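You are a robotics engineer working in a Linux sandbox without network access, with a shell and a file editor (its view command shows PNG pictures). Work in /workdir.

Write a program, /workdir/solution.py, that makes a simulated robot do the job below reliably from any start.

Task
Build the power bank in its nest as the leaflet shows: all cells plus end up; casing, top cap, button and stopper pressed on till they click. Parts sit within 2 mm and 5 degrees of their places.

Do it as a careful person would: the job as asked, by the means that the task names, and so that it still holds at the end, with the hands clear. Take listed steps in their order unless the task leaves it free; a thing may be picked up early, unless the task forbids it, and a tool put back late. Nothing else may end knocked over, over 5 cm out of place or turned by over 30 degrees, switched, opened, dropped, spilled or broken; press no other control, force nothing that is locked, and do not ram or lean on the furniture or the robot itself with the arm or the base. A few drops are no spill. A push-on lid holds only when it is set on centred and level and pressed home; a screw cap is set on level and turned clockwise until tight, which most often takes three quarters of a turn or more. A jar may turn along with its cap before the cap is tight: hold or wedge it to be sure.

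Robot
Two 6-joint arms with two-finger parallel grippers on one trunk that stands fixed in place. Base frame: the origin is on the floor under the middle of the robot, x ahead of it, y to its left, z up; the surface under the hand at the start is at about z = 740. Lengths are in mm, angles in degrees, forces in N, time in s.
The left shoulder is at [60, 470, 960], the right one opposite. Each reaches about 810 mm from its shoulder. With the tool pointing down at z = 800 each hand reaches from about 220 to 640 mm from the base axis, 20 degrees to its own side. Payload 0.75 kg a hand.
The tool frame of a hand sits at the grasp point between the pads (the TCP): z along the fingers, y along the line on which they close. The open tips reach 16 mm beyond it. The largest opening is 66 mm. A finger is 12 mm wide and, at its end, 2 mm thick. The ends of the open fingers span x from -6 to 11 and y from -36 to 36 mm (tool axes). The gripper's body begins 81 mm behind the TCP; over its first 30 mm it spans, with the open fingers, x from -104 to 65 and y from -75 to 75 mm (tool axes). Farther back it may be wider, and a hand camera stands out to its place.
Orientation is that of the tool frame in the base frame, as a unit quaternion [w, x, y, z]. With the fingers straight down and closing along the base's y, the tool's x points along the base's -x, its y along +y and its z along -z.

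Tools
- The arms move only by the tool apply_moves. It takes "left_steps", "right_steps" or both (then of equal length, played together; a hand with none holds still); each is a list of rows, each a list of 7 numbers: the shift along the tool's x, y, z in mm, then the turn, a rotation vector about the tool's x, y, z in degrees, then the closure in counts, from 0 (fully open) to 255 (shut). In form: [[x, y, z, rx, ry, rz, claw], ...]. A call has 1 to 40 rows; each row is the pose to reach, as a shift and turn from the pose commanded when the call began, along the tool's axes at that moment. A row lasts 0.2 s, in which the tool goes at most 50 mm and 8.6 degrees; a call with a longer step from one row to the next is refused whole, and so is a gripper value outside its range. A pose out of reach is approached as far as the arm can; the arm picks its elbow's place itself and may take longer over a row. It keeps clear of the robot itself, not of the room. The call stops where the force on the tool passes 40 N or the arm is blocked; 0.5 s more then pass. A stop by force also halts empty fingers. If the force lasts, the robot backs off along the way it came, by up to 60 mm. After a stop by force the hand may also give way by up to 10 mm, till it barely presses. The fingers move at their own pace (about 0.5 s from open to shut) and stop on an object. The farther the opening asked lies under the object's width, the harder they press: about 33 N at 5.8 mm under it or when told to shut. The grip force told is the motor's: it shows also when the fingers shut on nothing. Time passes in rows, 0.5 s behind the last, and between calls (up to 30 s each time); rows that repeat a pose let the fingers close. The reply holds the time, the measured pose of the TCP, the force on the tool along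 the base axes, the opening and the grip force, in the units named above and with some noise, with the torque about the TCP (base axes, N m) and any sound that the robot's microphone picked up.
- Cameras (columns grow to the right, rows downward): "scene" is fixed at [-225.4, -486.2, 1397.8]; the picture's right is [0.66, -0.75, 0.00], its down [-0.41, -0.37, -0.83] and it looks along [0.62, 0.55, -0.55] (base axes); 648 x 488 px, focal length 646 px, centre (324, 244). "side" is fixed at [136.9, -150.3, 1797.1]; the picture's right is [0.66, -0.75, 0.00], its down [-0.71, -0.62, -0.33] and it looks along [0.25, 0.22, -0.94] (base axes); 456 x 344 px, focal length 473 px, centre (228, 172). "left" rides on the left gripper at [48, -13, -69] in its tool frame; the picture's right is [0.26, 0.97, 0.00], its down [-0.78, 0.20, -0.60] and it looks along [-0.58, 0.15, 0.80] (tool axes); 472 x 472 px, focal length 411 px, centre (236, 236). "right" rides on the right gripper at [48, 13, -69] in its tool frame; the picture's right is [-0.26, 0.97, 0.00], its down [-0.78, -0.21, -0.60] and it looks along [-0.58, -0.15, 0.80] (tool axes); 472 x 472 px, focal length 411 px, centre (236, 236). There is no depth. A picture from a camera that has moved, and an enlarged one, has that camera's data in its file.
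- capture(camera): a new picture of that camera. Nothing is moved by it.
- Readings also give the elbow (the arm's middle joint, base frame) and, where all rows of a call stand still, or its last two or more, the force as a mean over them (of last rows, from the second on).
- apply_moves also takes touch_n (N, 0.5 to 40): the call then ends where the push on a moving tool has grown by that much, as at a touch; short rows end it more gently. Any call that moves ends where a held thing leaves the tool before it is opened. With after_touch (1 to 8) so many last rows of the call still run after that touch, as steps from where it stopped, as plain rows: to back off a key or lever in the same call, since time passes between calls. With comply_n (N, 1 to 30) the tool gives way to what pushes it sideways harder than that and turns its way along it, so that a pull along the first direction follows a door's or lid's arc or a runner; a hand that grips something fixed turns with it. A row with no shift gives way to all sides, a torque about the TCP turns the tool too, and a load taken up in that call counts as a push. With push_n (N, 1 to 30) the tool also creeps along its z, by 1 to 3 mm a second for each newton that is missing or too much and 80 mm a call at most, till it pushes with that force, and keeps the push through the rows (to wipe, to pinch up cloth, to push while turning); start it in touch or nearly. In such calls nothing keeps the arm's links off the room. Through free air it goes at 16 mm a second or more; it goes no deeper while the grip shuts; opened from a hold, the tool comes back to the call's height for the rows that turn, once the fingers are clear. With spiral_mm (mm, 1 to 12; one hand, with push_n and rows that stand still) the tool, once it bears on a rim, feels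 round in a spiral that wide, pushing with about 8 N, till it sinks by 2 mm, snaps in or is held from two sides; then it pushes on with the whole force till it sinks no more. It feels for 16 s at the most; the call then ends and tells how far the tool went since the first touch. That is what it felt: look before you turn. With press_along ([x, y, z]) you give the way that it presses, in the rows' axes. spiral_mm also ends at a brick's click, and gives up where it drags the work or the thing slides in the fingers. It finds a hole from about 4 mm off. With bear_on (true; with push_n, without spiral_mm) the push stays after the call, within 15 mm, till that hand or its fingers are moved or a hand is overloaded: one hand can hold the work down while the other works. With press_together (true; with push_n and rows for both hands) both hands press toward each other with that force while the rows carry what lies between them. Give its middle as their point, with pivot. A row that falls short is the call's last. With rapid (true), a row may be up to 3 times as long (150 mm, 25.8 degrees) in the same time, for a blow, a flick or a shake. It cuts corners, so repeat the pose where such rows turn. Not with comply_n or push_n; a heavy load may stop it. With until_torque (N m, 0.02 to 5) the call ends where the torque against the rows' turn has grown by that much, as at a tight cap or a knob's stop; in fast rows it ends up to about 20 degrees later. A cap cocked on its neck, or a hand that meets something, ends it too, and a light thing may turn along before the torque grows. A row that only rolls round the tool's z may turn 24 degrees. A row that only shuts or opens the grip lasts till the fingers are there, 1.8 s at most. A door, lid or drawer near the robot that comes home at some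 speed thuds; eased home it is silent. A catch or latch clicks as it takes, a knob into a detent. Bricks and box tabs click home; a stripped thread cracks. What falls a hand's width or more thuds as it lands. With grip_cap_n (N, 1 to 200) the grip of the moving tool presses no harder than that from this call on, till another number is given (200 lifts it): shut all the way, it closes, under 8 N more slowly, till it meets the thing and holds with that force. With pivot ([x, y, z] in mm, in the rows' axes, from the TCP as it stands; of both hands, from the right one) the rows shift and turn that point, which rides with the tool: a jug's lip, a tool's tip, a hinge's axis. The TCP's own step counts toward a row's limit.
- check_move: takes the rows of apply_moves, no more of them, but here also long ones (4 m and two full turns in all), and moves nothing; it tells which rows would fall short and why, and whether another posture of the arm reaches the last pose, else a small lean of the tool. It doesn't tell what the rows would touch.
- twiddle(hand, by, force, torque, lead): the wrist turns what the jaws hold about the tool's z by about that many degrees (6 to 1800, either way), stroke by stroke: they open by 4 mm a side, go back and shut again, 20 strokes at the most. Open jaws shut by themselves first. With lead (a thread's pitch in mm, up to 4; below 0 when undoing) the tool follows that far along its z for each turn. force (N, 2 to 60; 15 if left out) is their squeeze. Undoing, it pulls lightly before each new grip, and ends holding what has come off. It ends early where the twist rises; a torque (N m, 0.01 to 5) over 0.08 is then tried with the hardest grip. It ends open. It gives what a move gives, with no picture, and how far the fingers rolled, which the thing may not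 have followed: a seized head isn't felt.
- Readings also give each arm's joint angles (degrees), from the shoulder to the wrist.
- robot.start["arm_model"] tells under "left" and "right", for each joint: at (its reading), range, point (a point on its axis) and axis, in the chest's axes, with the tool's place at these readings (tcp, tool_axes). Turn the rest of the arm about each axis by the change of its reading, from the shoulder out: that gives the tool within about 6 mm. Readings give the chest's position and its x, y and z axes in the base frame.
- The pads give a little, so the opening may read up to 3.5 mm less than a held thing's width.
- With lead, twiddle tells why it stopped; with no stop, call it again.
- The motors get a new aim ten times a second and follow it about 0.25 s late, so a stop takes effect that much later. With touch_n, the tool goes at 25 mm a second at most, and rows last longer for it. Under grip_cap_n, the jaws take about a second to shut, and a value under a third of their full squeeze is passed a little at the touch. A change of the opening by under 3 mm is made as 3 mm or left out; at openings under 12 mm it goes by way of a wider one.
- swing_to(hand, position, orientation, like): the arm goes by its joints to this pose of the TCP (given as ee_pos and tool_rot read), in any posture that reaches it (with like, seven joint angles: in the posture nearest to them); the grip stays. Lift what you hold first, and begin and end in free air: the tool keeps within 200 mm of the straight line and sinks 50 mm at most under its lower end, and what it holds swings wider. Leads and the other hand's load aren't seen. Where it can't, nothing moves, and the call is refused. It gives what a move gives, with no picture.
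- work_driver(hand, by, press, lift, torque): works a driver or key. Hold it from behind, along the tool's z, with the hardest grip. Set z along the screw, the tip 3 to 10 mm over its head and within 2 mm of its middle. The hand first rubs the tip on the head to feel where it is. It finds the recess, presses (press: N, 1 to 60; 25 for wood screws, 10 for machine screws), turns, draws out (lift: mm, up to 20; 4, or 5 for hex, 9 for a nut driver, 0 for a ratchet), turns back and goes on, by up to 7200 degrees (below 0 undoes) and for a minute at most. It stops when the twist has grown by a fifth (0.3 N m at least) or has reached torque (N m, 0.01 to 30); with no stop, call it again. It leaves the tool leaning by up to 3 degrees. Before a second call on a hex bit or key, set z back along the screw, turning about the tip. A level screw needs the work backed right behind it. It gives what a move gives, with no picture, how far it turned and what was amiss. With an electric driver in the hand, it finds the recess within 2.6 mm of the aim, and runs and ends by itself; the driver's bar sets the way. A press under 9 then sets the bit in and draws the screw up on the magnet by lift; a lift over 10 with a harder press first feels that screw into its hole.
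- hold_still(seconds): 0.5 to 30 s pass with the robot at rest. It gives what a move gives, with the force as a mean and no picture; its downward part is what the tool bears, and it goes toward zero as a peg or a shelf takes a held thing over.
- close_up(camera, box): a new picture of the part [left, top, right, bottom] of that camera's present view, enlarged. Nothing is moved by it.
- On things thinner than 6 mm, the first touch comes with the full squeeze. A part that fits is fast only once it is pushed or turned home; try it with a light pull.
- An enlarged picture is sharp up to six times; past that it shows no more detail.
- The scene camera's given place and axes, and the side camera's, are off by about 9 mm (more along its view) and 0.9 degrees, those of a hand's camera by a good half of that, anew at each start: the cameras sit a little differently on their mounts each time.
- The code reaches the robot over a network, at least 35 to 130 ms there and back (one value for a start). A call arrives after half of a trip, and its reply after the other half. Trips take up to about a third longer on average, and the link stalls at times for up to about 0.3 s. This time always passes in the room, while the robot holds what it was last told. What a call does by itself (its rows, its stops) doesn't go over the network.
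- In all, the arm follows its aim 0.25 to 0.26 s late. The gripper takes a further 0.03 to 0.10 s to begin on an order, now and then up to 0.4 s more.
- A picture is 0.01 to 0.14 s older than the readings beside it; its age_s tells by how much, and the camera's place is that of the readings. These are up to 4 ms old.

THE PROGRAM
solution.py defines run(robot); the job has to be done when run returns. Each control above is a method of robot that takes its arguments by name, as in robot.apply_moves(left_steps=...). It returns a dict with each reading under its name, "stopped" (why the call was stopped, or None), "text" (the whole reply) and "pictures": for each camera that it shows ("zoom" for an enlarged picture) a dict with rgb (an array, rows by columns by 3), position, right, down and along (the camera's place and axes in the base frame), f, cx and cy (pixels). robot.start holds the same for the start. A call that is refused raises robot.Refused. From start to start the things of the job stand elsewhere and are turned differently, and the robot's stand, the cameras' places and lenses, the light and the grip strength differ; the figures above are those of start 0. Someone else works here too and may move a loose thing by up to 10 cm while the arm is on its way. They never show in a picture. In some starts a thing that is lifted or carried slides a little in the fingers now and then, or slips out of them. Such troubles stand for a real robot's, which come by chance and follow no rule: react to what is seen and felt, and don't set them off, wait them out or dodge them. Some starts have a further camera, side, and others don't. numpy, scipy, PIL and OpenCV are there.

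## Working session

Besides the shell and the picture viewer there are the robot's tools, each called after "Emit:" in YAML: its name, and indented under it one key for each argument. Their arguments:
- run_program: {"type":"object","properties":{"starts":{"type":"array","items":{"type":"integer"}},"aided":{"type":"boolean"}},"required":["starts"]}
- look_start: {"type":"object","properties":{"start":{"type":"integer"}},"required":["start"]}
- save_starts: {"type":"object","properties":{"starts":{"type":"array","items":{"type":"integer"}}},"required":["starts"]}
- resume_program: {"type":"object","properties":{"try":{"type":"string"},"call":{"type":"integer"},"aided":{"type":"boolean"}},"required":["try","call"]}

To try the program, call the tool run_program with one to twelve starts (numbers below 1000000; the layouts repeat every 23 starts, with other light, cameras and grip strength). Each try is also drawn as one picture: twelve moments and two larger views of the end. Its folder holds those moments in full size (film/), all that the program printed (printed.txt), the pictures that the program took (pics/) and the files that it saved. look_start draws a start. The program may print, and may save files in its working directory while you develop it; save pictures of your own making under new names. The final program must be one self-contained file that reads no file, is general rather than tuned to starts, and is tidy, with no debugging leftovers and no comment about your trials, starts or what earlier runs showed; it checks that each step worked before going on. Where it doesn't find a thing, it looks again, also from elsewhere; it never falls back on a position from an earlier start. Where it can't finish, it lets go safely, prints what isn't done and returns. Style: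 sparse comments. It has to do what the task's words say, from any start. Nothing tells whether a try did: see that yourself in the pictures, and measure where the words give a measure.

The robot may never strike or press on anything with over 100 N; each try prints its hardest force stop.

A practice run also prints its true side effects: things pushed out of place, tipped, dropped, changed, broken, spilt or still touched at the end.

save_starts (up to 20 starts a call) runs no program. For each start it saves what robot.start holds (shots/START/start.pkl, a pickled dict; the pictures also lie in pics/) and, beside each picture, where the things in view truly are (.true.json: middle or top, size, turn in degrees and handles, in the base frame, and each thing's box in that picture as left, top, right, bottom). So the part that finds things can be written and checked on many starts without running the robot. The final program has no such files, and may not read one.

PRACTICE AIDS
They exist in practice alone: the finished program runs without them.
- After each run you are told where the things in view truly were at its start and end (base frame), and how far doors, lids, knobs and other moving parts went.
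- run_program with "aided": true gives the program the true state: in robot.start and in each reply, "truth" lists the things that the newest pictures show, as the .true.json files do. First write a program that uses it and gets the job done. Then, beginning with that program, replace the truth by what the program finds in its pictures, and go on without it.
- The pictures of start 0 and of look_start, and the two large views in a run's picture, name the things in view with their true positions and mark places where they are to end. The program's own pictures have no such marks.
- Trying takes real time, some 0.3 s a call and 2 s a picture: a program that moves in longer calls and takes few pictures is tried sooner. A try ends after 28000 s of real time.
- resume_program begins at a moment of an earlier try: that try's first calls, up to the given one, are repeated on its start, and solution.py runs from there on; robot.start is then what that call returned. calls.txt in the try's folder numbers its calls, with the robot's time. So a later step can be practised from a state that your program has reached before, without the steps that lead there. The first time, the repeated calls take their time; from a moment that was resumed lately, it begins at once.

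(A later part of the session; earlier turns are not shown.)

```bash
cd /workdir; cat src/k_job.py
```

```text
# ---------------------------------------------------------------- keeping track of the table

SURVEY = np.array([(250, 430, 0), (430, 430, 0), (440, 270, 0), (420, 100, -15), (250, 50, 0), (250, 240, 0)])
SURVEY_SHIFTS = [(0, 0, 0), (25, 40, 18), (-15, -20, -18), (10, 70, -10)]
LEAST_SCORE, GOOD_SCORE = 0.26, 0.5
STAND = 846.0  # the height of the robot's own stand, along the near edge of the maps


def orbit(arm, target, distances, slants, headings=(-180, 180), count=4000):
    """Random tool poses in which the camera looks at the target, from within those ranges."""
    rng = np.random.default_rng(count)
    distance, slant, heading, roll, u, v = (rng.uniform(*span, count) for span in (
        distances, slants, headings, (-180, 180), (-8, 8), (-20, 3)))
    R = about(2, heading) @ about(1, 180 - slant)
    return pose(target - distance[:, None] * R[..., 2], R @ about(2, roll) @ about(0, v) @ about(1, u)) @ inv(arm.lens())


def box_of(mesh, T):
    return apply(T, list(itertools.product(*zip(mesh.lo, mesh.hi))))


def bearing(v):
    return np.degrees(np.arctan2(v[..., 1], v[..., 0]))


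def unspun(kind, T, like):
    """T, for a round part turned about its axis to be most like the other pose."""
    return pose(T[:3, 3], turn_onto(like[:3, 2], T[:3, 2]) @ like[:3, :3]) if kind in KINDS and KINDS[kind].is_round else T


def same_place(a, b):
    return a.kind == b.kind and norm(a.middle() - b.middle()) < 8 and (
        a.kind in SMALL or norm(np.ptp(box_of(*a.body()), axis=0) - np.ptp(box_of(*b.body()), axis=0)) < 16)


class Table:
    """What is known of the things on the table, and the looking that keeps it so."""

    def __init__(self, robot):
        self.rig = Rig(robot)
        self.arms = self.rig.arms
        self.furniture, self.loose, self.built, self.missed = [], [], [], []
        self.fixed = np.full(EXTENT, TABLE, np.float32)
        self.nest, self.sweeps = None, 0

    def heights(self, without=()):
        return np.maximum(self.fixed, height_map([thing.body() for thing in self.loose + self.built if thing not in without]))

    def room(self, without=()):
        return Room(self.heights(without))

    def around(self, X, without=()):
        """Bodies near the point X that may hide others."""
        things = [thing for thing in self.loose + self.built + self.furniture if thing.kind in (*KINDS, 'nest', 'cell mat')]
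        bodies = [thing.body() for thing in things if thing not in without and norm(thing.middle() - X) < 75 + max(thing.mesh.hi)]
        return bodies + [(arm.load.mesh, arm.tool() @ arm.grasp) for arm in self.arms if arm.load and arm.load not in without]

    def hiding(self, things, shots):
        hands = [body for arm in self.arms if any(shot.arm is not arm for shot in shots) for body in arm.fingers()]
        return self.around(things[0].middle(), things) + hands

    def other(self, arm):
        return self.arms[arm is self.arms[0]]

    def high(self, arm, x, y, yaw):
        return arm.joints(reachable(arm, pose((x, y * arm.side, 990), about(2, yaw * arm.side) @ DOWN)))

    def park(self, arm, room):
        arm.opening = arm.opening if arm.load else 66
        home = self.high(arm, *SURVEY[0])
        if np.abs(arm.q - home).max() > 6:
            self.rig.follow({arm: self.rig.course(arm, home, room)})

    def travel(self, arm, q, room=None):
        """Takes the arm to the joint angles q, and first parks the other if that is in the way."""
        room, other = room or self.room(), self.other(arm)
        path = self.rig.course(arm, q, room)
        if between_arms(arm, path, other).min() < 90:
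            self.park(other, room)
        self.rig.follow({arm: path}, wait=1)

    def sweep(self):
        """Pictures of the whole table from above; the arms take turns over its middle."""
        stops, shots = SURVEY + SURVEY_SHIFTS[self.sweeps % len(SURVEY_SHIFTS)], []
        self.sweeps += 1
        for k in range(len(stops)):
            goals = {arm: self.high(arm, *stops[(k + lag) % len(stops)]) for arm, lag in zip(self.arms, (0, len(stops) // 2))}
            for arm in self.arms * (k == 0):
                arm.opening = 66
                self.travel(arm, goals[arm])
            if k:
                self.rig.follow({arm: subdivided(arm.q, [q], 42) for arm, q in goals.items()}, wait=1)
            shots += [self.rig.shot(arm) for arm in self.arms]
        return shots

    def viewpoints(self, arm, T, X, room, share=0.99):
        """Joint angles for those tool poses T that leave the hand room and give its camera a free view of the points X."""
        q = arm.joints(T)
        good = (strain(q) < 2) & (T[:, 0, 3] > 200) & (T[:, 2, 2] < -0.4)
        T, q = T[good], q[good]
        camera = T @ arm.lens()
        u = arm.camera.pixels(apply(inv(camera), X))
        at = np.clip(u.astype(int), 0, arm.camera.size - 1)
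        shown = arm.camera.inside(u, 12) & (self.windows[arm][at[..., 1], at[..., 0]] > 0)
        line = X + np.linspace(0.12, 1, 16)[:, None, None, None] * (camera[:, None, :3, 3] - X)
        shown &= np.all(line[..., 2] > room.tight[cell_of(line)], 0)
        good = shown.mean(1) >= share
        if good.any():
            good[good] = room.over(room.wide, T[good], np.r_[opened(np.r_[FINGER_ENDS, FINGER_ROOTS], 66), HAND_BODY]) > 20
        return q[good]

    def calibrate(self, shots):
        """Finds the nest and learns each arm's errors from looking at it from several sides."""
        fits = [(shot, fit) for shot in shots if (fit := sight_nest(shot))]
        if not fits:
            raise Trouble('the nest is not in sight')
        nest = Thing('nest', levelled(max(fits, key=lambda f: f[1].score)[1].T, TABLE + 10))
        sightings = [Sighting(shot, nest, fit) for shot, fit in fits if norm(gap(fit.T, nest.T)[:2]) < 70]
        anchor = {nest: (nest.T, spread((100, 100, 0.2), (0.05, 0.05, 20)))}
        calibrate(self.arms, sightings, anchor)
        for shot in shots:
            shot.place()
        backdrop = [(thing.mesh, shifted(thing.T, -20 * EX)) for thing in find_furniture(Evidence(shots, nest))]
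        self.fixed = height_map(backdrop, TABLE + 95)
        room = Room(self.fixed, height_map(backdrop))
        for arm in self.arms:
            q = self.viewpoints(arm, orbit(arm, nest.T[:3, 3], (200, 330), (0, 50), count=9000), box_of(*nest.body()), room, 0.7)
            seen = 0
            for _ in range(9):
                if seen == 5 or not len(q):
                    break
                J = arm.sway(q, np.tile(nest.T[:3, 3], (len(q), 1))) / np.sqrt(np.diag(MODEL_ERROR))[:, None]
                gain = np.linalg.slogdet(J @ arm.doubt @ np.swapaxes(J, 1, 2) + np.eye(6))[1]
                best = q[np.argmax(gain - np.abs(q - arm.q).max(1) / 150)]
                q = q[np.abs(q - best).max(1) > 20]
                self.travel(arm, best, room)
                shots.append(self.rig.shot(arm))
                fit = sight_nest(shots[-1], nest)
                if fit:
                    sightings.append(Sighting(shots[-1], nest, fit))
                    calibrate(self.arms, sightings, anchor)
                    seen += sightings[-1].misfit < 40
            if seen < 3:
                raise Trouble('the nest could not be seen well enough')
        for shot in shots:
            shot.place()
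        return nest

    def survey(self):
        """Looks the table over; the first time this also calibrates the arms and finds the furniture."""
        shots = self.sweep()
        first = not self.nest
        if first:
            self.windows = {shot.arm: 1 - shot.cover(shot.fingers(), margin=4) for shot in shots[:2]}
            nest = self.calibrate(shots)
            evidence = Evidence(shots, nest)
            evidence.furniture = self.furniture = [nest] + find_furniture(evidence)
            self.nest, self.area = nest, work_area(evidence)
            self.fixed = height_map([thing.body() for thing in self.furniture])
            self.fixed[0] = STAND
        self.take_stock(shots)
        for thing in self.loose:
            if first and thing.kind in PLATES and abs(thing.T[2, 3] - TABLE - 13) < 3:
                thing.T = levelled(thing.T, TABLE + 13)
                self.fixed = np.maximum(self.fixed, height_map([(SHAPES['riser'], thing.T)]))

    def take_stock(self, shots):
        """Finds all parts that are not built in yet."""
        wanted = collections.Counter({name: kind.count for name, kind in KINDS.items()})
        wanted -= collections.Counter(thing.kind for thing in self.built)
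        evidence = Evidence(shots, self.nest, self.furniture, self.built)
        ground, plates = np.minimum(self.fixed, TABLE + 6), [name for name in wanted if name in PLATES]
        found = find_parts(evidence, wanted, self.area, ground) + find_parts(evidence, plates, self.area, ground, 7)
        if self.built:
            stack = height_map([thing.body() for thing in self.built])
            found += find_parts(evidence, wanted, cv2.dilate(stack, disc(8)) > TABLE, np.full(EXTENT, stack.max()))
        for thing in self.loose:
            fit = self.refit(thing, best_shots(shots, *thing.body(), 4), spread(1.5, 1))
            found.append((0.14 if fit.points < 30 else 0.9 * fit.score * (fit.score > 0.35), thing))
        found = [(worth * 0.6 ** self.misses(thing), thing) for worth, thing in found]
        self.loose = [next((old for old in self.loose if same_place(old, thing)), thing)
                      for thing in choose_parts(found, wanted, self.built)]

    def misses(self, thing):
        """How often this thing was looked for here in vain."""
        return sum(same_place(thing, missed) for missed in self.missed)

    def lose(self, thing):
        self.loose.remove(thing)
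        self.missed.append(thing)
        raise Lost('the %s is not where it was' % thing.kind)

    def refit(self, thing, shots, cov, T=None):
        T = thing.T if T is None else T
        fit = fit_part(shots, thing.mesh, T, cov, self.hiding([thing], shots))
        fit.T = unspun(thing.kind, fit.T, T)
        return fit

    def locate(self, thing, shots, cov, T=None):
        """A refit that also copes with the thing being much farther off than expected."""
        near, far = (self.refit(thing, shots, cov * k, T) for k in (1, 12))
        if max(near.score, far.score) < GOOD_SCORE and thing.mesh.hi[0] > 45 and thing in self.loose:
            slid = [self.refit(thing, shots, cov * 6, near.T @ pose((x, 0, 0))) for x in (-45, -30, -15, 15, 30, 45)]
            far = max([far] + [fit for fit in slid if fit.score > GOOD_SCORE], key=lambda fit: fit.score)
        return self.refit(thing, shots, cov, far.T) if far.score > near.score + 0.07 else near

    def close_look(self, X, slants, heading=None, unlike=(), distances=(145, 230)):
        """An enlarged shot of the points X, looking along that heading or unlike those shots; None if there is no view."""
        heights, target, options = self.heights(), X.mean(0), []
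        room = Room(heights, np.where(norm(GRID_POINTS - target[:2]) < norm(X - target).max() + 3, TABLE, heights))
        headings = (-180, 180) if heading is None else (heading - 40, heading + 40)
        for arm in self.arms:
            q = self.viewpoints(arm, orbit(arm, target, distances, slants, headings), X, room, 0.85)
            sight = target - (arm.tool(q) @ arm.lens())[:, :3, 3]
            cost = norm(sight) / 100 + strain(q) / 2 + np.abs(q - arm.q).max(1) / 80
            for shot in unlike:
                cost += np.maximum(60 - angle(sight, target - shot.T[:3, 3]), 0) / 10
            options += [(cost.min(), arm, q[cost.argmin()])] if len(q) else []
        if options:
            _, arm, q = min(options, key=lambda option: option[0])
            arm.opening = 66
            self.travel(arm, q)
            return self.rig.shot(arm, target + 1.35 * (X - target))

    def examine(self, thing):
        """Finds out from near which way up and round a part lies, where the survey cannot tell."""
        if thing.kind in SMALL:
            self.examine_small(thing)
        elif thing.kind == 'casing':
            self.examine_casing(thing)
        elif thing.kind == 'cell' and abs(thing.T[2, 2]) < 0.95:
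            self.examine_cell(thing)
        elif thing.kind == 'cell':
            thing.T, thing.polarity = max((thing.T, thing.turned(OVER)), key=lambda T: T[2, 2]), 1.2
        thing.examined = True

    def examine_small(self, thing):
        X, shots = thing.middle() + 9 * np.array(list(itertools.product((-1, 1), (-1, 1), (-0.4, 1)))), []
        for _ in range(2):
            shots.append(self.close_look(X, (38, 60), unlike=shots) or self.close_look(X, (0, 38), unlike=shots))
            if not shots[-1]:
                raise Trouble('the %s cannot be looked at' % thing.kind)
        kind, others = KINDS[thing.kind], self.hiding([thing], shots)
        alike = [shot.cover([self.nest.body()], kind.colour, 6) | shot.cover(
            [t.body() for t in self.loose + self.built if t is not thing and KINDS[t.kind].colour == kind.colour], margin=12)
            for shot in shots]

        def worth(T):
            return np.mean([outline_match(shot, thing, T, others, mask) for shot, mask in zip(shots, alike)])

        guesses = []
        for rest, _ in kind.rests:
            yaws = range(0, 360 if abs(rest[2, 2]) < 0.9 else 1 if kind.is_round else 180, 20)
            poses = [pose(thing.middle(), about(2, yaw) @ rest) @ inv(centred(thing.mesh)) for yaw in yaws]
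            guesses += sorted(poses, key=worth)[-3:]
        fits = [fit_part(shots, thing.mesh, T, spread(1.5, 7), others, count=200, rounds=6) for T in guesses]
        score, T = max(((fit.score * worth(fit.T) ** 2, fit.T) for fit in fits), key=lambda pair: pair[0])
        if score < 0.12 / (1 + self.misses(thing)):
            self.lose(thing)
        for up in (EZ, -EZ):
            if angle(T[:3, 2], up) < 12:
                T = pose(apply(T, (0, 0, 6)), turn_onto(T[:3, 2], up) @ T[:3, :3]) @ pose((0, 0, -6))
        thing.T = T

    def examine_casing(self, thing):
        poses = [thing.turned(twin) for twin in KINDS['casing'].twins]
        thing.T = max(poses, key=lambda T: T[0, 1] - 2 * T[2, 1] + T[2, 2])
        X = apply(thing.T, [(x, -14.2, z) for x in (-40, 40) for z in (15, 67)])
        shot = self.close_look(X, (0, 35)) if thing.T[2, 1] < -0.5 else self.close_look(X, (35, 62), bearing(thing.T[:3, 1]))
        if shot:
            thing.T = self.refit(thing, [shot], spread((3, 3, 1), (1, 1, 2))).T
            if label_ink(shot, thing.turned(about(1, 180))) > 1.2 * label_ink(shot, thing.T):
                thing.T = thing.turned(about(1, 180))

    def examine_cell(self, thing):
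        for T in sorted((thing.T, thing.turned(OVER)), key=lambda T: -T[2, 2]) * 2:
            shot = self.close_look(apply(T, circle(20, 66, n=8) + 3 * EZ), (35, 62), bearing(-T[:3, 2]))
            if shot:
                thing.T = self.refit(thing, [shot], spread(2, 2)).T
                self.check_poles(thing, [shot])
            if thing.polarity > 1.2:
                return

    def check_poles(self, thing, shots):
        """Turns a cell's pose end for end if the shots, with all seen before, say so; tells whether it did."""
        if thing.kind == 'cell' and thing.polarity < 3:
            thing.polarity += plus_sign(shots, thing, self.hiding([thing], shots))
        swapped = thing.polarity < 0
        if swapped:
            thing.T, thing.polarity = thing.turned(about(1, 180)), -thing.polarity
        return swapped

    def audit(self):
        """Looks whether the parts built in are still there, and strikes off those that are not."""
        X, shots = np.concatenate([box_of(*thing.body()) for thing in self.built]), []
        front = bearing(self.nest.T[:3, 1])
        for heading in (front - 35, front + 35):
            shots += filter(None, [self.close_look(X, (25, 55), heading, distances=(220, 340))])
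        for thing in self.built[::-1]:
            fit = self.refit(thing, shots, spread((2, 2, 1), (1, 1, 1.5)))
            if fit.points > 150 and fit.score < 0.2:
                self.built.remove(thing)
            elif thing.kind != 'cell':
                break
```

```bash
cd /workdir; cat src/a*.py src/d_vision.py src/g_calib.py
```

```text
"""Builds the power bank in its nest with two arms, guided by the hand cameras.

Lengths are in mm, angles in degrees unless named otherwise; poses are 4x4 matrices.
"""
import collections
import contextlib
import functools
import itertools

import cv2
import numpy as np
from scipy.spatial.transform import Rotation

cv2.setNumThreads(1)

TABLE = 740.0
EX, EY, EZ = np.eye(3)
DOWN = np.diag([-1.0, 1.0, -1.0])


class Trouble(Exception):
    """A step that did not work out."""


class Lost(Trouble):
    """A thing is not where it was thought to be."""


# ---------------------------------------------------------------- geometry

def norm(v):
    return np.linalg.norm(v, axis=-1)


def unit(v):
    v = np.asarray(v, float)
    return v / np.maximum(norm(v), 1e-12)[..., None]


def rot(v):
    return Rotation.from_rotvec(np.array(v, float), degrees=True).as_matrix()


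def rotvec(R):
    return Rotation.from_matrix(R).as_rotvec(degrees=True)


def about(axis, degrees):
    a = np.radians(degrees)
    i, j = (axis + 1) % 3, (axis + 2) % 3
    R = np.zeros(np.shape(a) + (3, 3))
    R[..., axis, axis] = 1
    R[..., i, i] = R[..., j, j] = np.cos(a)
    R[..., j, i], R[..., i, j] = np.sin(a), -np.sin(a)
    return R


def angle(a, b):
    return np.degrees(np.arccos(np.clip(np.sum(unit(a) * unit(b), -1), -1, 1)))


def turn_onto(a, b):
    """The smallest rotation that takes direction a to direction b."""
    axis = np.cross(a, b)
    if norm(axis) < 1e-9:
        axis = np.cross(a, EX if abs(unit(a)[0]) < 0.9 else EY)
    return rot(unit(axis) * angle(a, b))


def pose(p=(0, 0, 0), R=np.eye(3)):
    p, R = np.asarray(p, float), np.asarray(R, float)
    T = np.zeros(np.broadcast_shapes(p.shape[:-1], R.shape[:-2]) + (4, 4))
    T[..., :3, :3], T[..., :3, 3], T[..., 3, 3] = R, p, 1
    return T


def inv(T):
    Rt = np.swapaxes(T[..., :3, :3], -1, -2)
    return pose(-(Rt @ T[..., :3, 3:])[..., 0], Rt)


def apply(T, X):
    return np.asarray(X, float) @ np.swapaxes(T[..., :3, :3], -1, -2) + (T[:3, 3] if T.ndim == 2 else T[..., None, :3, 3])


def shifted(T, d):
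    return pose(T[..., :3, 3] + np.asarray(d, float), T[..., :3, :3])


def nudged(T, d):
    """T shifted by d[:3] and turned about its own origin by d[3:], both in base axes."""
    return pose(T[:3, 3] + d[:3], rot(d[3:]) @ T[:3, :3])


def gap(A, B):
    """The nudge that takes B to A."""
    return np.r_[A[:3, 3] - B[:3, 3], rotvec(A[:3, :3] @ B[:3, :3].T)]


def spread(shift, turn, axes=np.eye(3)):
    """Covariance of a nudge from its standard deviations along the given axes."""
    C = np.zeros((6, 6))
    C[:3, :3] = axes @ np.diag(np.square(shift) * np.ones(3)) @ axes.T
    C[3:, 3:] = axes @ np.diag(np.square(turn) * np.ones(3)) @ axes.T
    return C


# ---------------------------------------------------------------- fitting shapes to pictures

class View:
    """A picture with its camera's pose T (axes: right, down, along)."""

    def __init__(self, picture):
        self.rgb = np.asarray(picture['rgb'])[..., :3]
        self.f, self.centre = picture['f'], np.array([picture['cx'], picture['cy']], float)
        axes = np.c_[picture['right'], picture['down'], picture['along']]
        self.T = pose(picture['position'], Rotation.from_matrix(axes).as_matrix())
        self.size = np.array(self.rgb.shape[1::-1])
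        self.soft = cv2.GaussianBlur(self.rgb.astype(np.float32), (0, 0), 0.7)

    def pixels(self, Xc):
        return self.centre + self.f * Xc[..., :2] / np.maximum(Xc[..., 2:], 1e-3)

    def project(self, X):
        return self.pixels(apply(inv(self.T), X))

    def rays(self, u):
        d = (np.asarray(u, float) - self.centre) / self.f
        return np.concatenate([d, np.ones(d.shape[:-1] + (1,))], -1)

    def on_plane(self, u, z):
        d = self.rays(u) @ self.T[:3, :3].T
        return self.T[:3, 3] + d * ((z - self.T[2, 3]) / np.minimum(d[..., 2], -1e-3))[..., None]

    def inside(self, u, margin=0):
        return np.all((u >= margin) & (u <= self.size - margin), -1)

    def sample(self, u):
        u = (u - 0.5).astype(np.float32)
        return cv2.remap(self.soft, u[..., 0], u[..., 1], cv2.INTER_LINEAR, borderMode=cv2.BORDER_REPLICATE)


def cast(view, bodies, u):
    """For each pixel the depth, body number and colour of the first (mesh, pose) hit."""
    depth, owner, colour = np.full(len(u), np.inf), np.full(len(u), -1), np.zeros((len(u), 3))
    rays, x, y = view.rays(u), u[:, 0].astype(np.float32), u[:, 1].astype(np.float32)
    for number, (mesh, T) in enumerate(bodies):
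        M = inv(view.T) @ T
        corners = apply(M, list(itertools.product(*zip(mesh.lo, mesh.hi))))
        if corners[:, 2].max() < 5:
            continue
        near = np.arange(len(u))
        if corners[:, 2].min() > 5:
            box = view.pixels(corners)
            near = np.flatnonzero(np.all((u >= box.min(0)) & (u <= box.max(0)), 1))
            if not len(near):
                continue
        tri, normal = apply(M, mesh.tri), mesh.normal @ M[:3, :3].T
        offset = np.sum(normal * tri[:, 0], 1)
        front = np.flatnonzero((offset < 0) & (tri[:, :, 2].max(1) > 5))
        tri = tri[front]
        px = view.pixels(tri).astype(np.float32)
        lo, hi = px.min(1), px.max(1)
        cut = tri[:, :, 2].min(1) < 5
        lo[cut], hi[cut] = -1e6, 1e6
        xs, ys = x[near, None], y[near, None]
        p, t = np.nonzero((xs >= lo[:, 0]) & (xs <= hi[:, 0]) & (ys >= lo[:, 1]) & (ys <= hi[:, 1]))
        p = near[p]
        walls = np.cross(tri, np.roll(tri, -1, 1))
        hit = np.all(np.einsum('nkj,nj->nk', walls[t], rays[p]) <= 0, 1)
        p, t = p[hit], front[t[hit]]
        z = offset[t] / np.minimum(np.sum(normal[t] * rays[p], 1), -1e-9)
        order = np.argsort(-z)
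        order = order[z[order] < depth[p[order]]]
        p, t = p[order], t[order]
        depth[p], owner[p] = z[order], number
        colour[p] = TONES[mesh.paint[t]] * (0.55 + 0.45 * np.clip(mesh.normal[t] @ T[2, :3], -0.3, 1))[:, None]
    return depth, owner, colour


def tone(colour):
    return np.log(np.asarray(colour) + 10.0)


def visible_edges(view, bodies, others, count):
    """About count points on the edges of the bodies that should show.

    Gives the points, their pixels, the normals there, the steps in tone across them and their bodies' numbers.
    """
    pieces = []
    for mesh, T in bodies:
        eye = apply(inv(T), view.T[:3, 3])
        facing = (np.sum(mesh.normal * (eye - mesh.tri[:, 0]), 1) > 0)[mesh.beside]
        pieces.append(apply(T, mesh.ends[np.where(mesh.sharp, facing.any(1), facing.sum(1) == 1)]))
    ends, body = np.concatenate(pieces), np.repeat(np.arange(len(bodies)), [len(piece) for piece in pieces])
    cam = apply(inv(view.T), ends)
    length = norm(np.diff(view.pixels(cam), axis=1)[:, 0])
    length = np.where(cam[:, :, 2].min(1) > 10, np.minimum(length, 1000), 0)
    total = np.cumsum(length)
    pitch = np.clip(total[-1] / count / 2, 2.5, 14)
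    s = np.arange(pitch / 2, total[-1], pitch)
    index = np.searchsorted(total, s)
    t = ((total[index] - s) / length[index])[:, None]
    a, b = cam[index, 0], cam[index, 1]
    Xc = a + t * (b - a)
    u = view.pixels(Xc)
    along = unit(view.pixels(b) - view.pixels(a))
    seen = view.inside(u, 4)
    Xc, u, n = Xc[seen], u[seen], along[seen, ::-1] * (1, -1)
    hits = cast(view, bodies + others, np.r_[u - 1.2 * n, u + 1.2 * n])
    depth, owner, colour = (h.reshape(2, len(u), *h.shape[1:]) for h in hits)
    slack = 1.0 + 6 * Xc[:, 2] / view.f
    own = (owner >= 0) & (owner < len(bodies)) & (np.abs(depth - Xc[:, 2]) < slack)
    keep = own.any(0) & (depth > Xc[:, 2] - slack).all(0)
    # What lies beyond an outline may be the table or something white.
    steps = np.stack([np.diff(tone(np.where(owner[..., None] < 0, PAINT[ground], colour)), axis=0)[0]
                      for ground in ('table', 'white')], 1)
    keep &= norm(steps).max(1) > 0.22
    return apply(view.T, Xc[keep]), u[keep], n[keep], steps[keep], body[index][seen][keep]


def hue(step):
    return step - step.mean(-1, keepdims=True)


def likeness(change, steps, noise, least=0.0):
    size, expected = norm(change)[..., None], norm(steps)[:, None]
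    cos = (change @ np.swapaxes(unit(steps), 1, 2)) / (size + 1e-6)
    strength = np.clip(size / np.clip(0.6 * expected, 3 * noise, 10 * noise), 0, 1) * (size > noise) * (expected > least)
    return (np.clip((cos - 0.45) / 0.4, 0, 1) * strength).max(-1)


def edge_candidates(view, u, n, steps, reach, most=4):
    """Offsets along n at which the picture shows a step like the expected one, and how well it does."""
    t = np.arange(-reach - 2, reach + 3)
    line = u[:, None] + t[None, :, None] * n[:, None]
    side = (n[:, ::-1] * (1.5, -1.5))[:, None]
    c = (view.sample(line) + view.sample(line + side) + view.sample(line - side)) / 3
    slope = norm(c[:, 2:] - c[:, :-2])
    left, mid, right = slope[:, :-2], slope[:, 1:-1], slope[:, 2:]
    logs = tone(c)
    change = logs[:, 4:] - logs[:, :-4]
    score = np.maximum(likeness(change, steps, 0.07), likeness(hue(change), hue(steps), 0.05, 0.17))
    score *= (mid >= left) & (mid > right) & (mid > 2.0) & view.inside(line[:, 2:-2], 2)
    offset = t[2:-2] + 0.5 * (left - right) / np.minimum(left - 2 * mid + right, -1e-6)
    best = np.argsort(-score * (1 - 0.3 * (t[2:-2] / reach) ** 2), 1)[:, :most]
    score = np.take_along_axis(score, best, 1)
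    return np.where(score > 0, np.take_along_axis(offset, best, 1), 0), score


def edge_jacobian(view, X, n, origin):
    Xc = apply(inv(view.T), X)
    g = np.c_[n, -np.sum(n * Xc[:, :2], 1) / Xc[:, 2]] * (view.f / Xc[:, 2:]) @ view.T[:3, :3].T
    return np.c_[g, np.cross(X - origin, g) * np.pi / 180]


def match_edges(J, offset, score, d, prior, past, sigmas, weight):
    """Improves the nudges d till edges meet their candidates; also tells how well each does, and the information gained."""
    for sigma in sigmas:
        r = offset - (d @ J.T)[..., None]
        w = score * np.exp(-0.5 * (r / sigma) ** 2)
        found = w.max(-1)
        w *= weight * min(1, 1 / sigma) / (w.sum(-1, keepdims=True) + 0.25)
        H = J.T @ (w.sum(-1)[..., None] * J)
        d = d + np.linalg.solve(H + prior, ((w * r).sum(-1) @ J - (past + d) @ prior)[..., None])[..., 0]
    return d, found, H


SCATTER = np.random.default_rng(0).normal(size=(800, 6))


class Fit:
    """The pose T at which a rigid group of (mesh, pose in the group) best matches the views.

    cov is the covariance of the guess; others are (mesh, pose) that may hide the group.
    score is the share of expected edge points found, info what the pictures alone tell about T.
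    """

    def __init__(self, views, group, guess, cov, others=(), count=300, rounds=4):
        self.T, self.score, self.points, self.info = guess, 0.0, 0, np.zeros((6, 6))
        prior, search = np.linalg.inv(cov), cov
        for _ in range(rounds):
            bodies = [(mesh, self.T @ local) for mesh, local in group]
            rows = []
            for view in views:
                X, u, n, steps, _ = visible_edges(view, bodies, [*others, *view.fingers()], count)
                if len(X):
                    J = edge_jacobian(view, X, n, self.T[:3, 3])
                    sigma = np.percentile(np.sqrt(np.sum(J @ search * J, 1)), 90)
                    reach = int(np.clip(2.5 * sigma + 2, 4, 45))
                    rows.append((J, *edge_candidates(view, u, n, steps, reach), np.full(len(J), reach)))
            if sum(len(r[0]) for r in rows) < 12:
                self.score, self.points = 0.0, 0
                return
            J, offset, score, reach = (np.concatenate(x) for x in zip(*rows))
            step = self.settle(J, offset, score, reach.max(), search, prior, gap(self.T, guess))
            self.T = nudged(self.T, step)
            motion = np.abs(J @ step).max()
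            if motion < 1.0:
                break
            search = np.linalg.inv(prior + J.T @ J / len(J) / min(0.4 * motion + 0.7, 6) ** 2)

    def settle(self, J, offset, score, reach, search, prior, past):
        # Edges of a rare direction, such as a long part's ends, get as much say as all the others.
        leverage = np.sum(J @ np.linalg.inv(J.T @ J + np.linalg.inv(search) * len(J) / 4) * J, 1)
        say = leverage / leverage.sum() / 2 + 0.5 / len(J)
        d = np.zeros((1, 6))
        width = max(reach / 6, 1.2)
        if reach > 5:
            some = np.unique(np.searchsorted(np.cumsum(say), (np.arange(160) + 0.5) / 160))
            t = np.arange(-reach - 1, reach + 2)
            root = np.linalg.cholesky(search).T
            for sigma, scale, kept in ((width, 1.2, 20), (max(width / 2, 1.0), 0.4, 8)):
                table = (score[some, None] * np.exp(-0.5 * ((t[:, None] - offset[some, None]) / sigma) ** 2)).max(-1)
                table[:, [0, -1]] = 0
                tries = np.r_[d, np.resize(d, SCATTER.shape) + SCATTER @ root * scale]
                at = np.clip(np.rint(tries @ J[some].T).astype(int) + reach + 1, 0, len(t) - 1)
                d = tries[np.argsort(-table[np.arange(len(table)), at].sum(1))[:kept]]
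            d = np.r_[d, np.zeros((1, 6))]
        sigmas = np.r_[np.geomspace(max(0.7 * width, 1.3), 0.7, 4 if reach <= 5 else 7), 0.6, 0.6]
        d, found, H = match_edges(J, offset, score, d, prior, past, sigmas, 0.5)
        best = np.argmax(found @ say * min(len(J), 80) - 0.5 * np.sum((past + d) @ prior * (past + d), 1))
        self.score, self.points, self.info = found[best] @ say, len(J), H[best]
        return d[best]


# ---------------------------------------------------------------- calibrating the arms

MODEL_ERROR = spread(0.3, 0.1)


class Thing:
    """A rigid thing on the table: its pose, and the covariance of that pose."""

    def __init__(self, kind, T, cov=None):
        self.kind, self.mesh, self.T, self.cov = kind, SHAPES[kind], T, cov
        self.step = None  # the step that built it in
        self.examined = self.can_wait = False
        self.polarity = 0.0  # how sure it is that a cell's plus end is where its pose has it

    def body(self):
        return self.mesh, self.T

    def middle(self):
        return apply(self.T, (self.mesh.lo + self.mesh.hi) / 2)

    def turned(self, R):
        """Its pose after a turn about its own middle."""
        return self.T @ centred(self.mesh) @ pose(R=R) @ inv(centred(self.mesh))


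def centred(mesh):
    return pose((mesh.lo + mesh.hi) / 2)


def both(R):
    return np.kron(np.eye(2), R)


class Sighting:
    """A thing's pose as one shot gave it, in the camera's axes."""

    def __init__(self, shot, thing, fit):
        self.shot, self.thing, self.M = shot, thing, inv(shot.T) @ fit.T
        R = both(shot.T[:3, :3])
        self.weight = R.T @ fit.info @ np.linalg.inv(np.eye(6) + MODEL_ERROR @ fit.info) @ R


def calibrate(arms, sightings, anchors):
    """Finds the arms' errors and the poses of the things seen; anchors maps a thing to its prior (pose, covariance)."""
    things = list(anchors)
    size = 36 + 6 * len(things)
    for turn in range(6):
        H, g = np.zeros((size, size)), np.zeros(size)
        H[:36, :36] = np.diag(np.tile(ERROR_SIZES, 2) ** -2.0)
        g[:36] = -H[:36, :36] @ np.concatenate([arm.error for arm in arms])
        for k, thing in enumerate(things):
            own = slice(36 + 6 * k, 42 + 6 * k)
            H[own, own] = np.linalg.inv(anchors[thing][1])
            g[own] = H[own, own] @ gap(anchors[thing][0], thing.T)
        for s in sightings:
            s.shot.place()
            seen, R = s.shot.T @ s.M, both(s.shot.T[:3, :3])
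            r, W = gap(s.thing.T, seen), R @ s.weight @ R.T
            s.misfit = r @ W @ r
            if turn:
                W = W / (1 + s.misfit / (300 / 3 ** min(turn, 3)))
            J = np.c_[s.shot.arm.sway(s.shot.q, seen[:3, 3]), -np.eye(6)]
            at = np.r_[18 * arms.index(s.shot.arm) + np.arange(18), 36 + 6 * things.index(s.thing) + np.arange(6)]
            H[np.ix_(at, at)] += J.T @ W @ J
            g[at] += J.T @ W @ r
        C = np.linalg.inv(H)
        step = C @ g
        for k, arm in enumerate(arms):
            own = slice(18 * k, 18 * k + 18)
            arm.error, arm.doubt = arm.error + step[own], C[own, own]
        for k, thing in enumerate(things):
            own = slice(36 + 6 * k, 42 + 6 * k)
            thing.T, thing.cov = nudged(thing.T, step[own]), C[own, own]


def view_doubt(shot, X):
    """Covariance of where a shot puts a thing at X, from what is unknown about its arm."""
    J = shot.arm.sway(shot.q, X)
    return J @ shot.arm.doubt @ J.T + MODEL_ERROR
```

```bash
cd /workdir; cat src/i_plan.py; sed -n 1,144p src/c_parts.py
```

```text
# ---------------------------------------------------------------- grasps and room for the hand

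REACH = 596.0
TIP = np.array([3.5, 0.0, 16.0])


def box_points(x, y, z, pitch):
    axes = [np.linspace(lo, hi, int(np.ceil((hi - lo) / pitch)) + 1) for lo, hi in (x, y, z)]
    X = np.array(list(itertools.product(*axes)))
    return X[((X == X.min(0)) | (X == X.max(0))).any(1)]


def finger_points(depths, pitch):
    points = []
    for z in depths:
        x0, x1, inner, outer = (np.interp(z, FINGER_SECTIONS[:, 0], column) for column in FINGER_SECTIONS.T[1:])
        points += [box_points((x0, x1), side, (z, z), pitch) for side in ((inner, outer), (-outer - 1e-3, -inner - 1e-3))]
    return np.concatenate(points)


FINGER_ENDS, FINGER_ROOTS = finger_points((16, 11, 5, -2, -10, -19), 7), finger_points((-30, -44, -57), 20)
HAND_BODY = np.concatenate([box_points(*box, 22) for box in (
    ((-22, 35), (-78, 78), (-97, -68)), ((45, 69), (-27, 27), (-89, -67)), ((-112, -55), (-25, 25), (-141, -99)),
    ((-33, 33), (-33, 33), (-210, -120)))])


# Balls (centre and radius, in the tool frame) that hold the hand; the forearm's are added between elbow and wrist.
HAND_BALLS = np.array([(3, -30, 0, 22), (3, 30, 0, 22), (3, -38, -38, 32), (3, 38, -38, 32), (6, -55, -83, 38), (6, 55, -83, 38),
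                       (6, 0, -90, 42), (57, 0, -78, 30), (-83, 0, -120, 44), (0, 0, -150, 50)], float)
BALL_RADII = np.r_[HAND_BALLS[:, 3], np.full(6, 58.0)]


def balls(arm, q):
    T, points, _ = chain(arm.shoulder, q)
    share = np.linspace(0, 1, 6)[:, None]
    return np.concatenate([apply(T, HAND_BALLS[:, :3]), points[..., 2:3, :] * share + points[..., 3:4, :] * (1 - share)], -2)


def between_arms(arm, q, other):
    """The room left between an arm at joint angles q and the other arm as it stands."""
    distance = norm(balls(arm, q)[..., None, :] - balls(other, other.q))
    return (distance - BALL_RADII - BALL_RADII[:, None]).min((-1, -2))


def opened(points, opening):
    return points + np.sign(points[:, 1:2] + 1e-6) * EY * opening / 2


def disc(radius):
    return cv2.getStructuringElement(cv2.MORPH_ELLIPSE, (2 * radius + 1,) * 2)


class Room:
    """Height maps of what the hand has to keep off: a tight one for the fingertips, a wide one for the rest."""

    def __init__(self, heights, for_tips=None):
        self.tight = cv2.dilate(heights if for_tips is None else for_tips, disc(1))
        self.wide = cv2.dilate(heights, disc(5))

    @staticmethod
    def over(heights, T, points):
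        if T.size > 16 * 1500:
            return np.concatenate([Room.over(heights, some, points) for some in np.array_split(T, len(T) // 1000 + 1)])
        X = apply(T.astype(np.float32), points.astype(np.float32))
        return (X[..., 2] - heights[cell_of(X)]).min(-1)

    def for_tips(self, T, opening):
        return self.over(self.tight, T, opened(FINGER_ENDS, opening))

    def for_hand(self, T, opening):
        return self.over(self.wide, T, np.r_[opened(FINGER_ROOTS, opening), HAND_BODY])


def strain(q):
    """A cost for joint angles near the arm's limits; infinite beyond them."""
    reach = np.sqrt(UPPER ** 2 + FOREARM ** 2 + 2 * UPPER * FOREARM * np.cos(np.radians(q[..., 2] - UPPER_LEAN)))
    spare = np.minimum(q - LOWER_LIMIT, UPPER_LIMIT - q)[..., [0, 1, 3, 4, 5]].min(-1)
    cost = (np.maximum(reach - 560, 0) / 36) ** 2 + (np.maximum(20 - spare, 0) / 15) ** 2 + (q[..., 3] / 90) ** 2
    return np.where((reach < REACH) & (spare > 4) & (q[..., 2] < UPPER_LIMIT[2] - 8), cost, np.inf)


class Grasp:
    """The tool's pose T in the part's frame, the width between the fingers, and how little this grasp is liked."""

    def __init__(self, point, R, bite, width, cost, last=True):
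        self.T, self.width, self.cost, self.last = pose(point - R @ (TIP - bite * EZ), R), width, cost, last


# The tool points down and closes along y; a lean about y brings the camera over the part if it is positive.
FACINGS = (DOWN, HALF_TURN @ DOWN)
LEANS = np.arange(-45, 46, 5.0)
# For the long parts: the width, and how far over the underside the fingertips end, in order of liking.
HOLDS = {'bottom cap': (25, (5, 6.5)), 'green plate': (21.7, (-2.2, -3.4, 0.4)), 'black holder': (21.7, (4, 6.5)),
         'orange holder': (21.7, (2.5, 5)), 'red plate': (18.3, (-2, -3, 0.4)),
         'top cap': (29, (3.5, 5.2)), 'casing': (28.4, (64,))}


@functools.cache
def grasps_of(kind):
    grasps = []
    if kind in HOLDS:
        width, feet = HOLDS[kind]
        for facing, lean, along, (rank, foot) in itertools.product(FACINGS, LEANS, (0, -12, 12, -26, 26, -38, 38), enumerate(feet)):
            point = np.array([along, 0, foot + 5 * abs(np.sin(np.radians(lean)))])
            cost = 0.5 * ((lean - 15) / 35) ** 2 + (along / 22) ** 2 + 0.6 * rank
            cost += (kind in THIN and foot > 0) * (4 + (lean / 20) ** 2)
            grasps.append(Grasp(point, facing @ about(1, lean), 0, width, cost))
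    if kind == 'board':
        # The board is held by one of its sockets.
        for facing, lean, (along, width, cost) in itertools.product(FACINGS, LEANS, ((-3, 3.8, 0), (-28, 6.35, 0.8))):
            point = np.array([along, 0, 2.6 + 5 * abs(np.sin(np.radians(lean)))])
            grasps.append(Grasp(point, facing @ about(1, lean), 0, width, cost + 0.5 * ((lean - 15) / 35) ** 2))
    if kind == 'casing':
        # A lying casing is pinched by a short wall, with one finger in its mouth.
        for end, side, facing, (slope, bite) in itertools.product(
                (UPRIGHT, OVER), (-1, 1), FACINGS, ((40, 5.0), (44, 4.2), (49, 3.4), (55, 2.6))):
            for way in (-1, 1):
                R = end @ about(0, way * slope) @ about(2, 90) @ facing
                point = (0, 0, 41) + end @ (54.5 * side, 7.0 * way, 41 - bite)
                grasps.append(Grasp(point, R, 0, 1.1, (5 - bite) / 2, last=False))
    if kind == 'cell':
        for lean, (height, cost) in itertools.product(np.arange(-135, 136, 5.0), ((48, 0), (58, 0.4), (38, 0.5), (16, 1))):
            grasps.append(Grasp(height * EZ, DOWN @ about(1, lean), 3.5, 18, cost + 0.3 * ((lean - 10) / 45) ** 2 * (abs(lean) < 60)))
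    if kind in SMALL:
        ways = [(0, 12.8)] if kind == 'button' else [(0, 10.1), (90, 17.1)]
        for (turn, width), lean, bite in itertools.product(ways, np.arange(-180, 180, 7.5), (2.0, 0.3, -1.2)):
            cost = 0.3 * min(((lean - 10) / 45) ** 2, 1.5) + 0.5 * (2 - bite)
            grasps.append(Grasp(8.6 * EZ, about(2, turn) @ DOWN @ about(1, lean), bite, width, cost))
    return grasps


def twins_of(kind, T):
    """The poses in which a part looks as it does at T and stands the same way up."""
    if not KINDS[kind].is_round:
        return [T @ pose(R=twin) for twin in KINDS[kind].twins if twin[2, 2] > 0]
    if abs(T[2, 2]) > 0.95:
        return list(T @ pose(R=about(2, np.arange(0, 360, 15))))
    level = unit(np.cross(EZ, T[:3, 2]))
    return [pose(T[:3, 3], np.c_[np.cross(y, T[:3, 2]), y, T[:3, 2]]) for y in (level, -level)]


# A part that no square grasp reaches is taken askew (roll, yaw); it lines up with the fingers as they close.
SQUARE = [(0, 0)]
ASKEW = list(itertools.product((0, -7, 7, -14, 14), (0, -10, 10, -20, 20, -30, 30, -42, 42)))
GAPES = (14, 7)


def skewed(T, roll, yaw):
    pinch = apply(T, TIP[None])[..., 0, :]
    turn = rot(yaw * EZ) @ rot((roll * unit(np.cross(T[..., :3, 1], EZ))).reshape(-1, 3)).reshape(T[..., :3, :3].shape)
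    R = turn @ T[..., :3, :3]
    return pose(pinch - R @ TIP + abs(roll) / 7 * EZ, R)


def rate_tool(arm, T, widths, room):
    """The cost of gripping that width at each tool pose, and how far the fingers may open there."""
    cost = np.where((T[..., 2, 2] < -0.45) & (np.abs(T[..., 2, 1]) < 0.45), 8 * T[..., 2, 1] ** 2, np.inf)
    opening, live = np.zeros(cost.shape), np.isfinite(cost)
    if live.any():
        cost[live] += strain(arm.joints(T[live]))
    for failed in arm.shunned:
        cost += 2.5 * (norm(T[..., :3, 3] - failed[:3, 3]) < 20) * (np.sum(T[..., :3, :3] * failed[:3, :3], (-1, -2)) > 2.94)
    for width in np.unique(widths):
        live = np.isfinite(cost) & (widths == width)
        if not live.any():
            continue
        at = T[live]
        back = shifted(at, -22 * at[:, :3, 2])
        hand = np.minimum(room.for_hand(at, width + GAPES[0]), room.for_hand(back, width + GAPES[0]))
        extra = np.where((hand > 3) & np.isfinite(strain(arm.joints(back))), np.maximum(14 - hand, 0) / 10, np.inf)
        gape, free = np.zeros(len(at)), np.isfinite(extra)
        free[free] = room.for_tips(at[free], width + 2) > 0.3
        for wide in GAPES[::-1]:
            free[free] = np.minimum(room.for_tips(at[free], width + wide), room.for_tips(back[free], width + wide)) > 0.3
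            gape[free] = wide
        cost[live] += extra + np.select([gape == GAPES[0], gape > 0], [0, 0.8], np.inf)
        opening[live] = width + gape
    return cost, opening


class Station:
    """A place where a part is or could be put, given by its equivalent poses."""

    def __init__(self, poses, toll=0.0, skews=SQUARE):
        self.ways, self.toll = list(itertools.product(poses, skews)), toll


def rate_stations(arms, grasps, stations, room):
    """Notes in each station the best of its ways for each choice of arm and grasp, with cost and opening."""
    ways = [way for station in stations for way in station.ways]
    if len(stations) > 1 and len(ways) * len(grasps) > 60000:
        for some in (stations[::2], stations[1::2]):
            rate_stations(arms, grasps, some, room)
        return
    T = np.array([P for P, _ in ways])[:, None] @ np.array([grasp.T for grasp in grasps])
    widths = np.tile([grasp.width for grasp in grasps], (len(ways), 1)).astype(float)
    toll = np.tile([grasp.cost / 2 for grasp in grasps], (len(ways), 1))
    for k, (_, (roll, yaw)) in enumerate(ways):
        if roll or yaw:
            T[k], widths[k] = skewed(T[k], roll, yaw), widths[k] + abs(yaw) / 2 * (widths[k] > 5)
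            toll[k] += 0.5 + (roll / 9) ** 2 + (yaw / 18) ** 2
    cost, opening = (np.concatenate(x, 1) for x in zip(*(rate_tool(arm, T, widths, room) for arm in arms)))
    cost += np.tile(toll, len(arms))
    first = 0
    for station in stations:
        own = cost[first:first + len(station.ways)]
        station.cost, station.way = own.min(0) + station.toll, own.argmin(0)
        station.opening = opening[first + station.way, np.arange(cost.shape[1])]
        first += len(station.ways)


TRANSFER = 2.5


def cheapest_route(start, between, goal, direct=True):
    """The cost and the legs (from, to, choice of arm and grasp) of the best way to the goal."""
    stations = [start, *between, goal]
    cost = np.array([station.cost for station in stations])
    total, routes = np.r_[0, np.full(len(stations) - 1, np.inf)], [[] for _ in stations]
    for turn in range(4):
        holding = total[:-1, None] + cost[:-1]
        if turn:
            holding[0] = np.inf
        arriving = holding.min(0) + cost + TRANSFER
        if not (turn or direct):
            arriving[-1] = np.inf
        before = list(routes)
        for k in np.flatnonzero(arriving.min(1) < total - 1e-6):
            choice = arriving[k].argmin()
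            source = holding[:, choice].argmin()
            total[k], routes[k] = arriving[k, choice], before[source] + [(stations[source], stations[k], choice)]
    return total[-1], routes[-1]


def free_spots(heights, area, radius, near, most=8):
    """Points (x, y, z) with level ground for that radius all round, the nearest first."""
    kernel = disc(int(radius / GRID))
    level = (cv2.dilate(heights, kernel) - cv2.erode(heights, kernel) < 0.5) & (heights < TABLE + 7)
    level &= cv2.erode(area.astype(np.uint8), kernel) > 0
    cells = np.argwhere(level[::4, ::4]) * 4
    X = np.c_[ORIGIN + GRID * cells, heights[tuple(cells.T)]]
    spots = []
    while len(X) and len(spots) < most:
        spots.append(X[np.argmin(norm(X[:, :2] - near))])
        X = X[norm(X - spots[-1]) > 45 + 12 * len(spots)]
    return spots


def stations_at(kind, spots):
    mesh, stations = SHAPES[kind], []
    rests = [UPRIGHT] + {'casing': [about(0, -90)], 'cell': [ON_SIDE], 'button': [ON_SIDE], 'stopper': [ON_SIDE]}.get(kind, [])
    for spot, rest in itertools.product(spots, rests):
        period = 360 if rest is not UPRIGHT else 1 if KINDS[kind].is_round else 360 // len(twins_of(kind, ALONE))
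        toll = 1.0 * (rest is UPRIGHT and kind in SMALL) + 0.5 * (rest is not UPRIGHT)
        for yaw in range(0, period, 15):
            stations.append(Station(twins_of(kind, resting(mesh, about(2, yaw) @ rest, *spot)), toll))
    return stations

# ---------------------------------------------------------------- the parts
# Each part's origin is the middle of its underside, with x along its length.

CORNERS = list(itertools.product((-1, 1), repeat=2))
PITCH = 20.45


def nest_shape():
    faces = block(155.5, 63.5, -10, -4, 'base', radius=5) + block(117.4, 38.8, -4, 0, 'white')
    for sx, sy in CORNERS:
        faces += loft([circle(7.1, z, sx * 71, sy * 25, 16) for z in (-4, -3.3)], 'silver')
        faces += block(17.1, 3, 0, 8.7, 'white', sx * 50.15, sy * 17.9) + block(3, 15.4, 0, 8.7, 'white', sx * 57.2, sy * 8.7)
    for sx, paint in ((1, 'green'), (-1, 'yellow')):
        faces += patch(outline(44.3, 8.3, -3.9, 0, sx * 30, -25.9), paint)
    return faces


def bottom_shape():
    return loft([outline(*loop) for loop in (
        (109, 27.6, 0, 3), (110, 28.6, 0.5, 3.5), (110, 28.6, 4, 3.5), (106.8, 25, 4, 1.5), (106.8, 25, 11, 1.5),
        (104.4, 22.6, 11, 0.1), (104.4, 22.6, 4, 0.1))], 'black')


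def green_shape():
    faces = block(103.45, 21.66, 0, 1.6, 'pcb')
    for k in range(-2, 3):
        faces += loft([circle(12.9, z, k * PITCH) for z in (1.6, 2.4)], 'silver')
    return faces


def bored(length, width, height, bore, paint):
    faces = loft([outline(length, width, z) for z in (0, height)], paint, ends=False)
    for k in range(-2, 3):
        x = k * PITCH
        x0, x1 = -length / 2 if k == -2 else x - PITCH / 2, length / 2 if k == 2 else x + PITCH / 2
        faces += loft([square_round(x0, x1, width, height, x), circle(bore, height, x), circle(bore, 0, x),
                       square_round(x0, x1, width, 0, x)], paint, ends=False)
    return faces


def cell_shape():
    body = loft([circle(d, z, n=32) for d, z in ((15, 0), (18, 1.5), (18, 62.9), (15, 64.4))], 'purple')
    return (body + patch(circle(14, -0.05)[::-1], 'silver') + patch(circle(14.95, 64.45), 'white')
            + loft([circle(7.9, z) for z in (64.4, 65)], 'silver'))


def orange_shape():
    faces = bored(103.2, 21.7, 8.85, 19.6, 'orange')
    faces += loft([outline(*loop) for loop in ((103.2, 21.7, 8.85), (103.2, 21.7, 10.25), (96.9, 11.6, 10.25),
                                               (96.9, 11.6, 8.85), (103.2, 21.7, 8.85))], 'orange', ends=False)
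    for sx, sy in CORNERS:
        faces += block(7.5, 1.1, 10.25, 15, 'orange', sx * 47.85, sy * 10.3)
        faces += block(1.1, 7.2, 10.25, 15, 'orange', sx * 51.05, sy * 7.25)
    return faces


def board_shape():
    return (block(99.6, 18.3, 0, 1.3, 'blue') + block(13.8, 6.35, 1.3, 10.7, 'silver', -28)
            + patch(outline(12, 4.55, 10.75, 0, -28), 'hole') + block(9, 3.8, 1.3, 10.6, 'silver', -2, radius=1.85)
            + block(10, 10, 1.3, 6.2, 'ink', 13, radius=2) + block(6, 6, 1.3, 5, 'silver', 32)
            + loft([circle(3.5, z, 32, n=12) for z in (5, 11)], 'hole'))


def casing_shape():
    loops = [outline(110, 28.4, z, 2, steps=2) for z in (0, 82)] + [outline(107.85, 26.25, z, 0.9, steps=2) for z in (82, 0)]
    return loft(loops + loops[:1], 'grey', ends=False)


def top_shape():
    faces = loft([outline(*loop) for loop in ((106.9, 24.9, 0, 1.5), (106.9, 24.9, 5.2, 1.5), (110.5, 29, 5.2, 3.5),
                                              (110.5, 29, 9.5, 3.5), (109.5, 28, 10, 3))], 'black')
    for x, length, width, radius in ((-28, 14.7, 7.4, 1), (32, 8.75, 8.75, 1), (-2, 10.8, 5.1, 2.5)):
        faces += loft([outline(length, width, 10.05, radius, x),
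                       outline(length - 2.8, width - 2.8, 10.05, max(radius - 1.4, 0.05), x)], 'silver', ends=False)
    for x in (9, 13, 17, 21):
        faces += patch(circle(2, 10.05, x, n=8), 'silver')
    return faces


def button_shape():
    return loft([circle(d, z) for d, z in ((3.2, 0), (5.75, 1.3), (5.75, 4.85), (11.8, 4.85), (12.8, 5.35), (12.8, 11.5),
                                           (11.8, 12))], 'green')


def stopper_shape():
    return (loft([outline(9.2, 1.7, 0), outline(11.8, 4.3, 1.3), outline(11.8, 4.3, 5.2)], 'yellow')
            + loft([outline(*loop) for loop in ((16.1, 9.1, 5.2, 2.5), (17.1, 10.1, 5.7, 3), (17.1, 10.1, 11.5, 3),
                                                (16.1, 9.1, 12, 2.5))], 'yellow'))


def cell_mat_shape():
    faces = block(205, 290, 0, 6, 'white', radius=6)
    for k in range(-2, 3):
        faces += loft([outline(size, size, z, 0, 40 * k, 122) for size, z in ((26, 6), (26, 20), (21, 20), (21, 6))], 'white')
    return faces + block(20, 13, 6, 11, 'white', -35, -114) + block(13, 13, 6, 11, 'white', 35, -114)


def leaflet_shape():
    return loft([outline(440, 193, 0, 0, 0, 86.5), outline(440, 10, 265, 0, 0, 130)], 'white')


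# Cuts through a finger in the tool frame: z, the span in x, and its inner and outer face from the pad.
FINGER_SECTIONS = np.array([(-57, -17, 24, 6, 25), (-50, -25, 32, 5.6, 25), (-40, -24, 32, 4.8, 24.5),
                            (-33, -19.5, 24, 4.2, 23), (-27, -16.4, 18, 3.7, 21), (16, -1.5, 8.6, 0, 1.2)])


def finger_shape(side):
    return loft([outline(x1 - x0, outer - inner, z, 0, (x0 + x1) / 2, side * (outer + inner) / 2)
                 for z, x0, x1, inner, outer in FINGER_SECTIONS], 'finger')


SHAPES = {name: Mesh(faces) for name, faces in {
    'nest': nest_shape(), 'bottom cap': bottom_shape(), 'green plate': green_shape(),
    'black holder': bored(103.4, 21.7, 12, 20, 'black'), 'cell': cell_shape(), 'orange holder': orange_shape(),
    'red plate': block(99.6, 18.3, 0, 1.6, 'red') + patch(outline(90, 5.3, 1.7), 'silver'), 'board': board_shape(),
    'casing': casing_shape(), 'top cap': top_shape(), 'stopper': stopper_shape(), 'button': button_shape(),
    'cell mat': cell_mat_shape(), 'narrow mat': block(150, 290, 0, 6, 'white', radius=6), 'leaflet': leaflet_shape(),
    'box': block(154, 110, 0, 95, 'white', 0, 45), 'riser': block(84, 8, -7, -0.5, 'white'),
}.items()}
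FINGERS = {side: Mesh(finger_shape(side)) for side in (-1, 1)}

UPRIGHT, OVER, ON_SIDE = np.eye(3), about(0, 180), about(0, 90)
HALF_TURN = about(2, 180)


class Kind:
    """A kind of part: its colour, the ways it can lie (with how likely each is), and what turns leave it the same."""

    def __init__(self, colour, rests=(), twins=(HALF_TURN,), count=1, is_round=False):
        self.colour, self.rests, self.count, self.is_round = colour, [(UPRIGHT, 1.0), *rests], count, is_round
        self.twins = [UPRIGHT, *twins]


KINDS = {
    'bottom cap': Kind('black'), 'green plate': Kind('green'), 'black holder': Kind('black'),
    'cell': Kind('purple', [(ON_SIDE, 1.0), (about(0, 45), 0.9)], (), 5, True),
    'orange holder': Kind('orange'), 'red plate': Kind('red'), 'board': Kind('blue', twins=()),
    'casing': Kind('grey', [(ON_SIDE, 1.0)], (HALF_TURN, OVER, OVER @ HALF_TURN)), 'top cap': Kind('black', twins=()),
    'stopper': Kind('yellow', [(OVER, 1.0), (ON_SIDE, 0.95), (about(0, 62), 0.95)]),
    'button': Kind('green', [(OVER, 1.0), (ON_SIDE, 0.95), (about(0, 55), 0.95)], (), 1, True),
}
THIN, SMALL = ('green plate', 'red plate'), ('button', 'stopper')
PLATES = (*THIN, 'board')
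```

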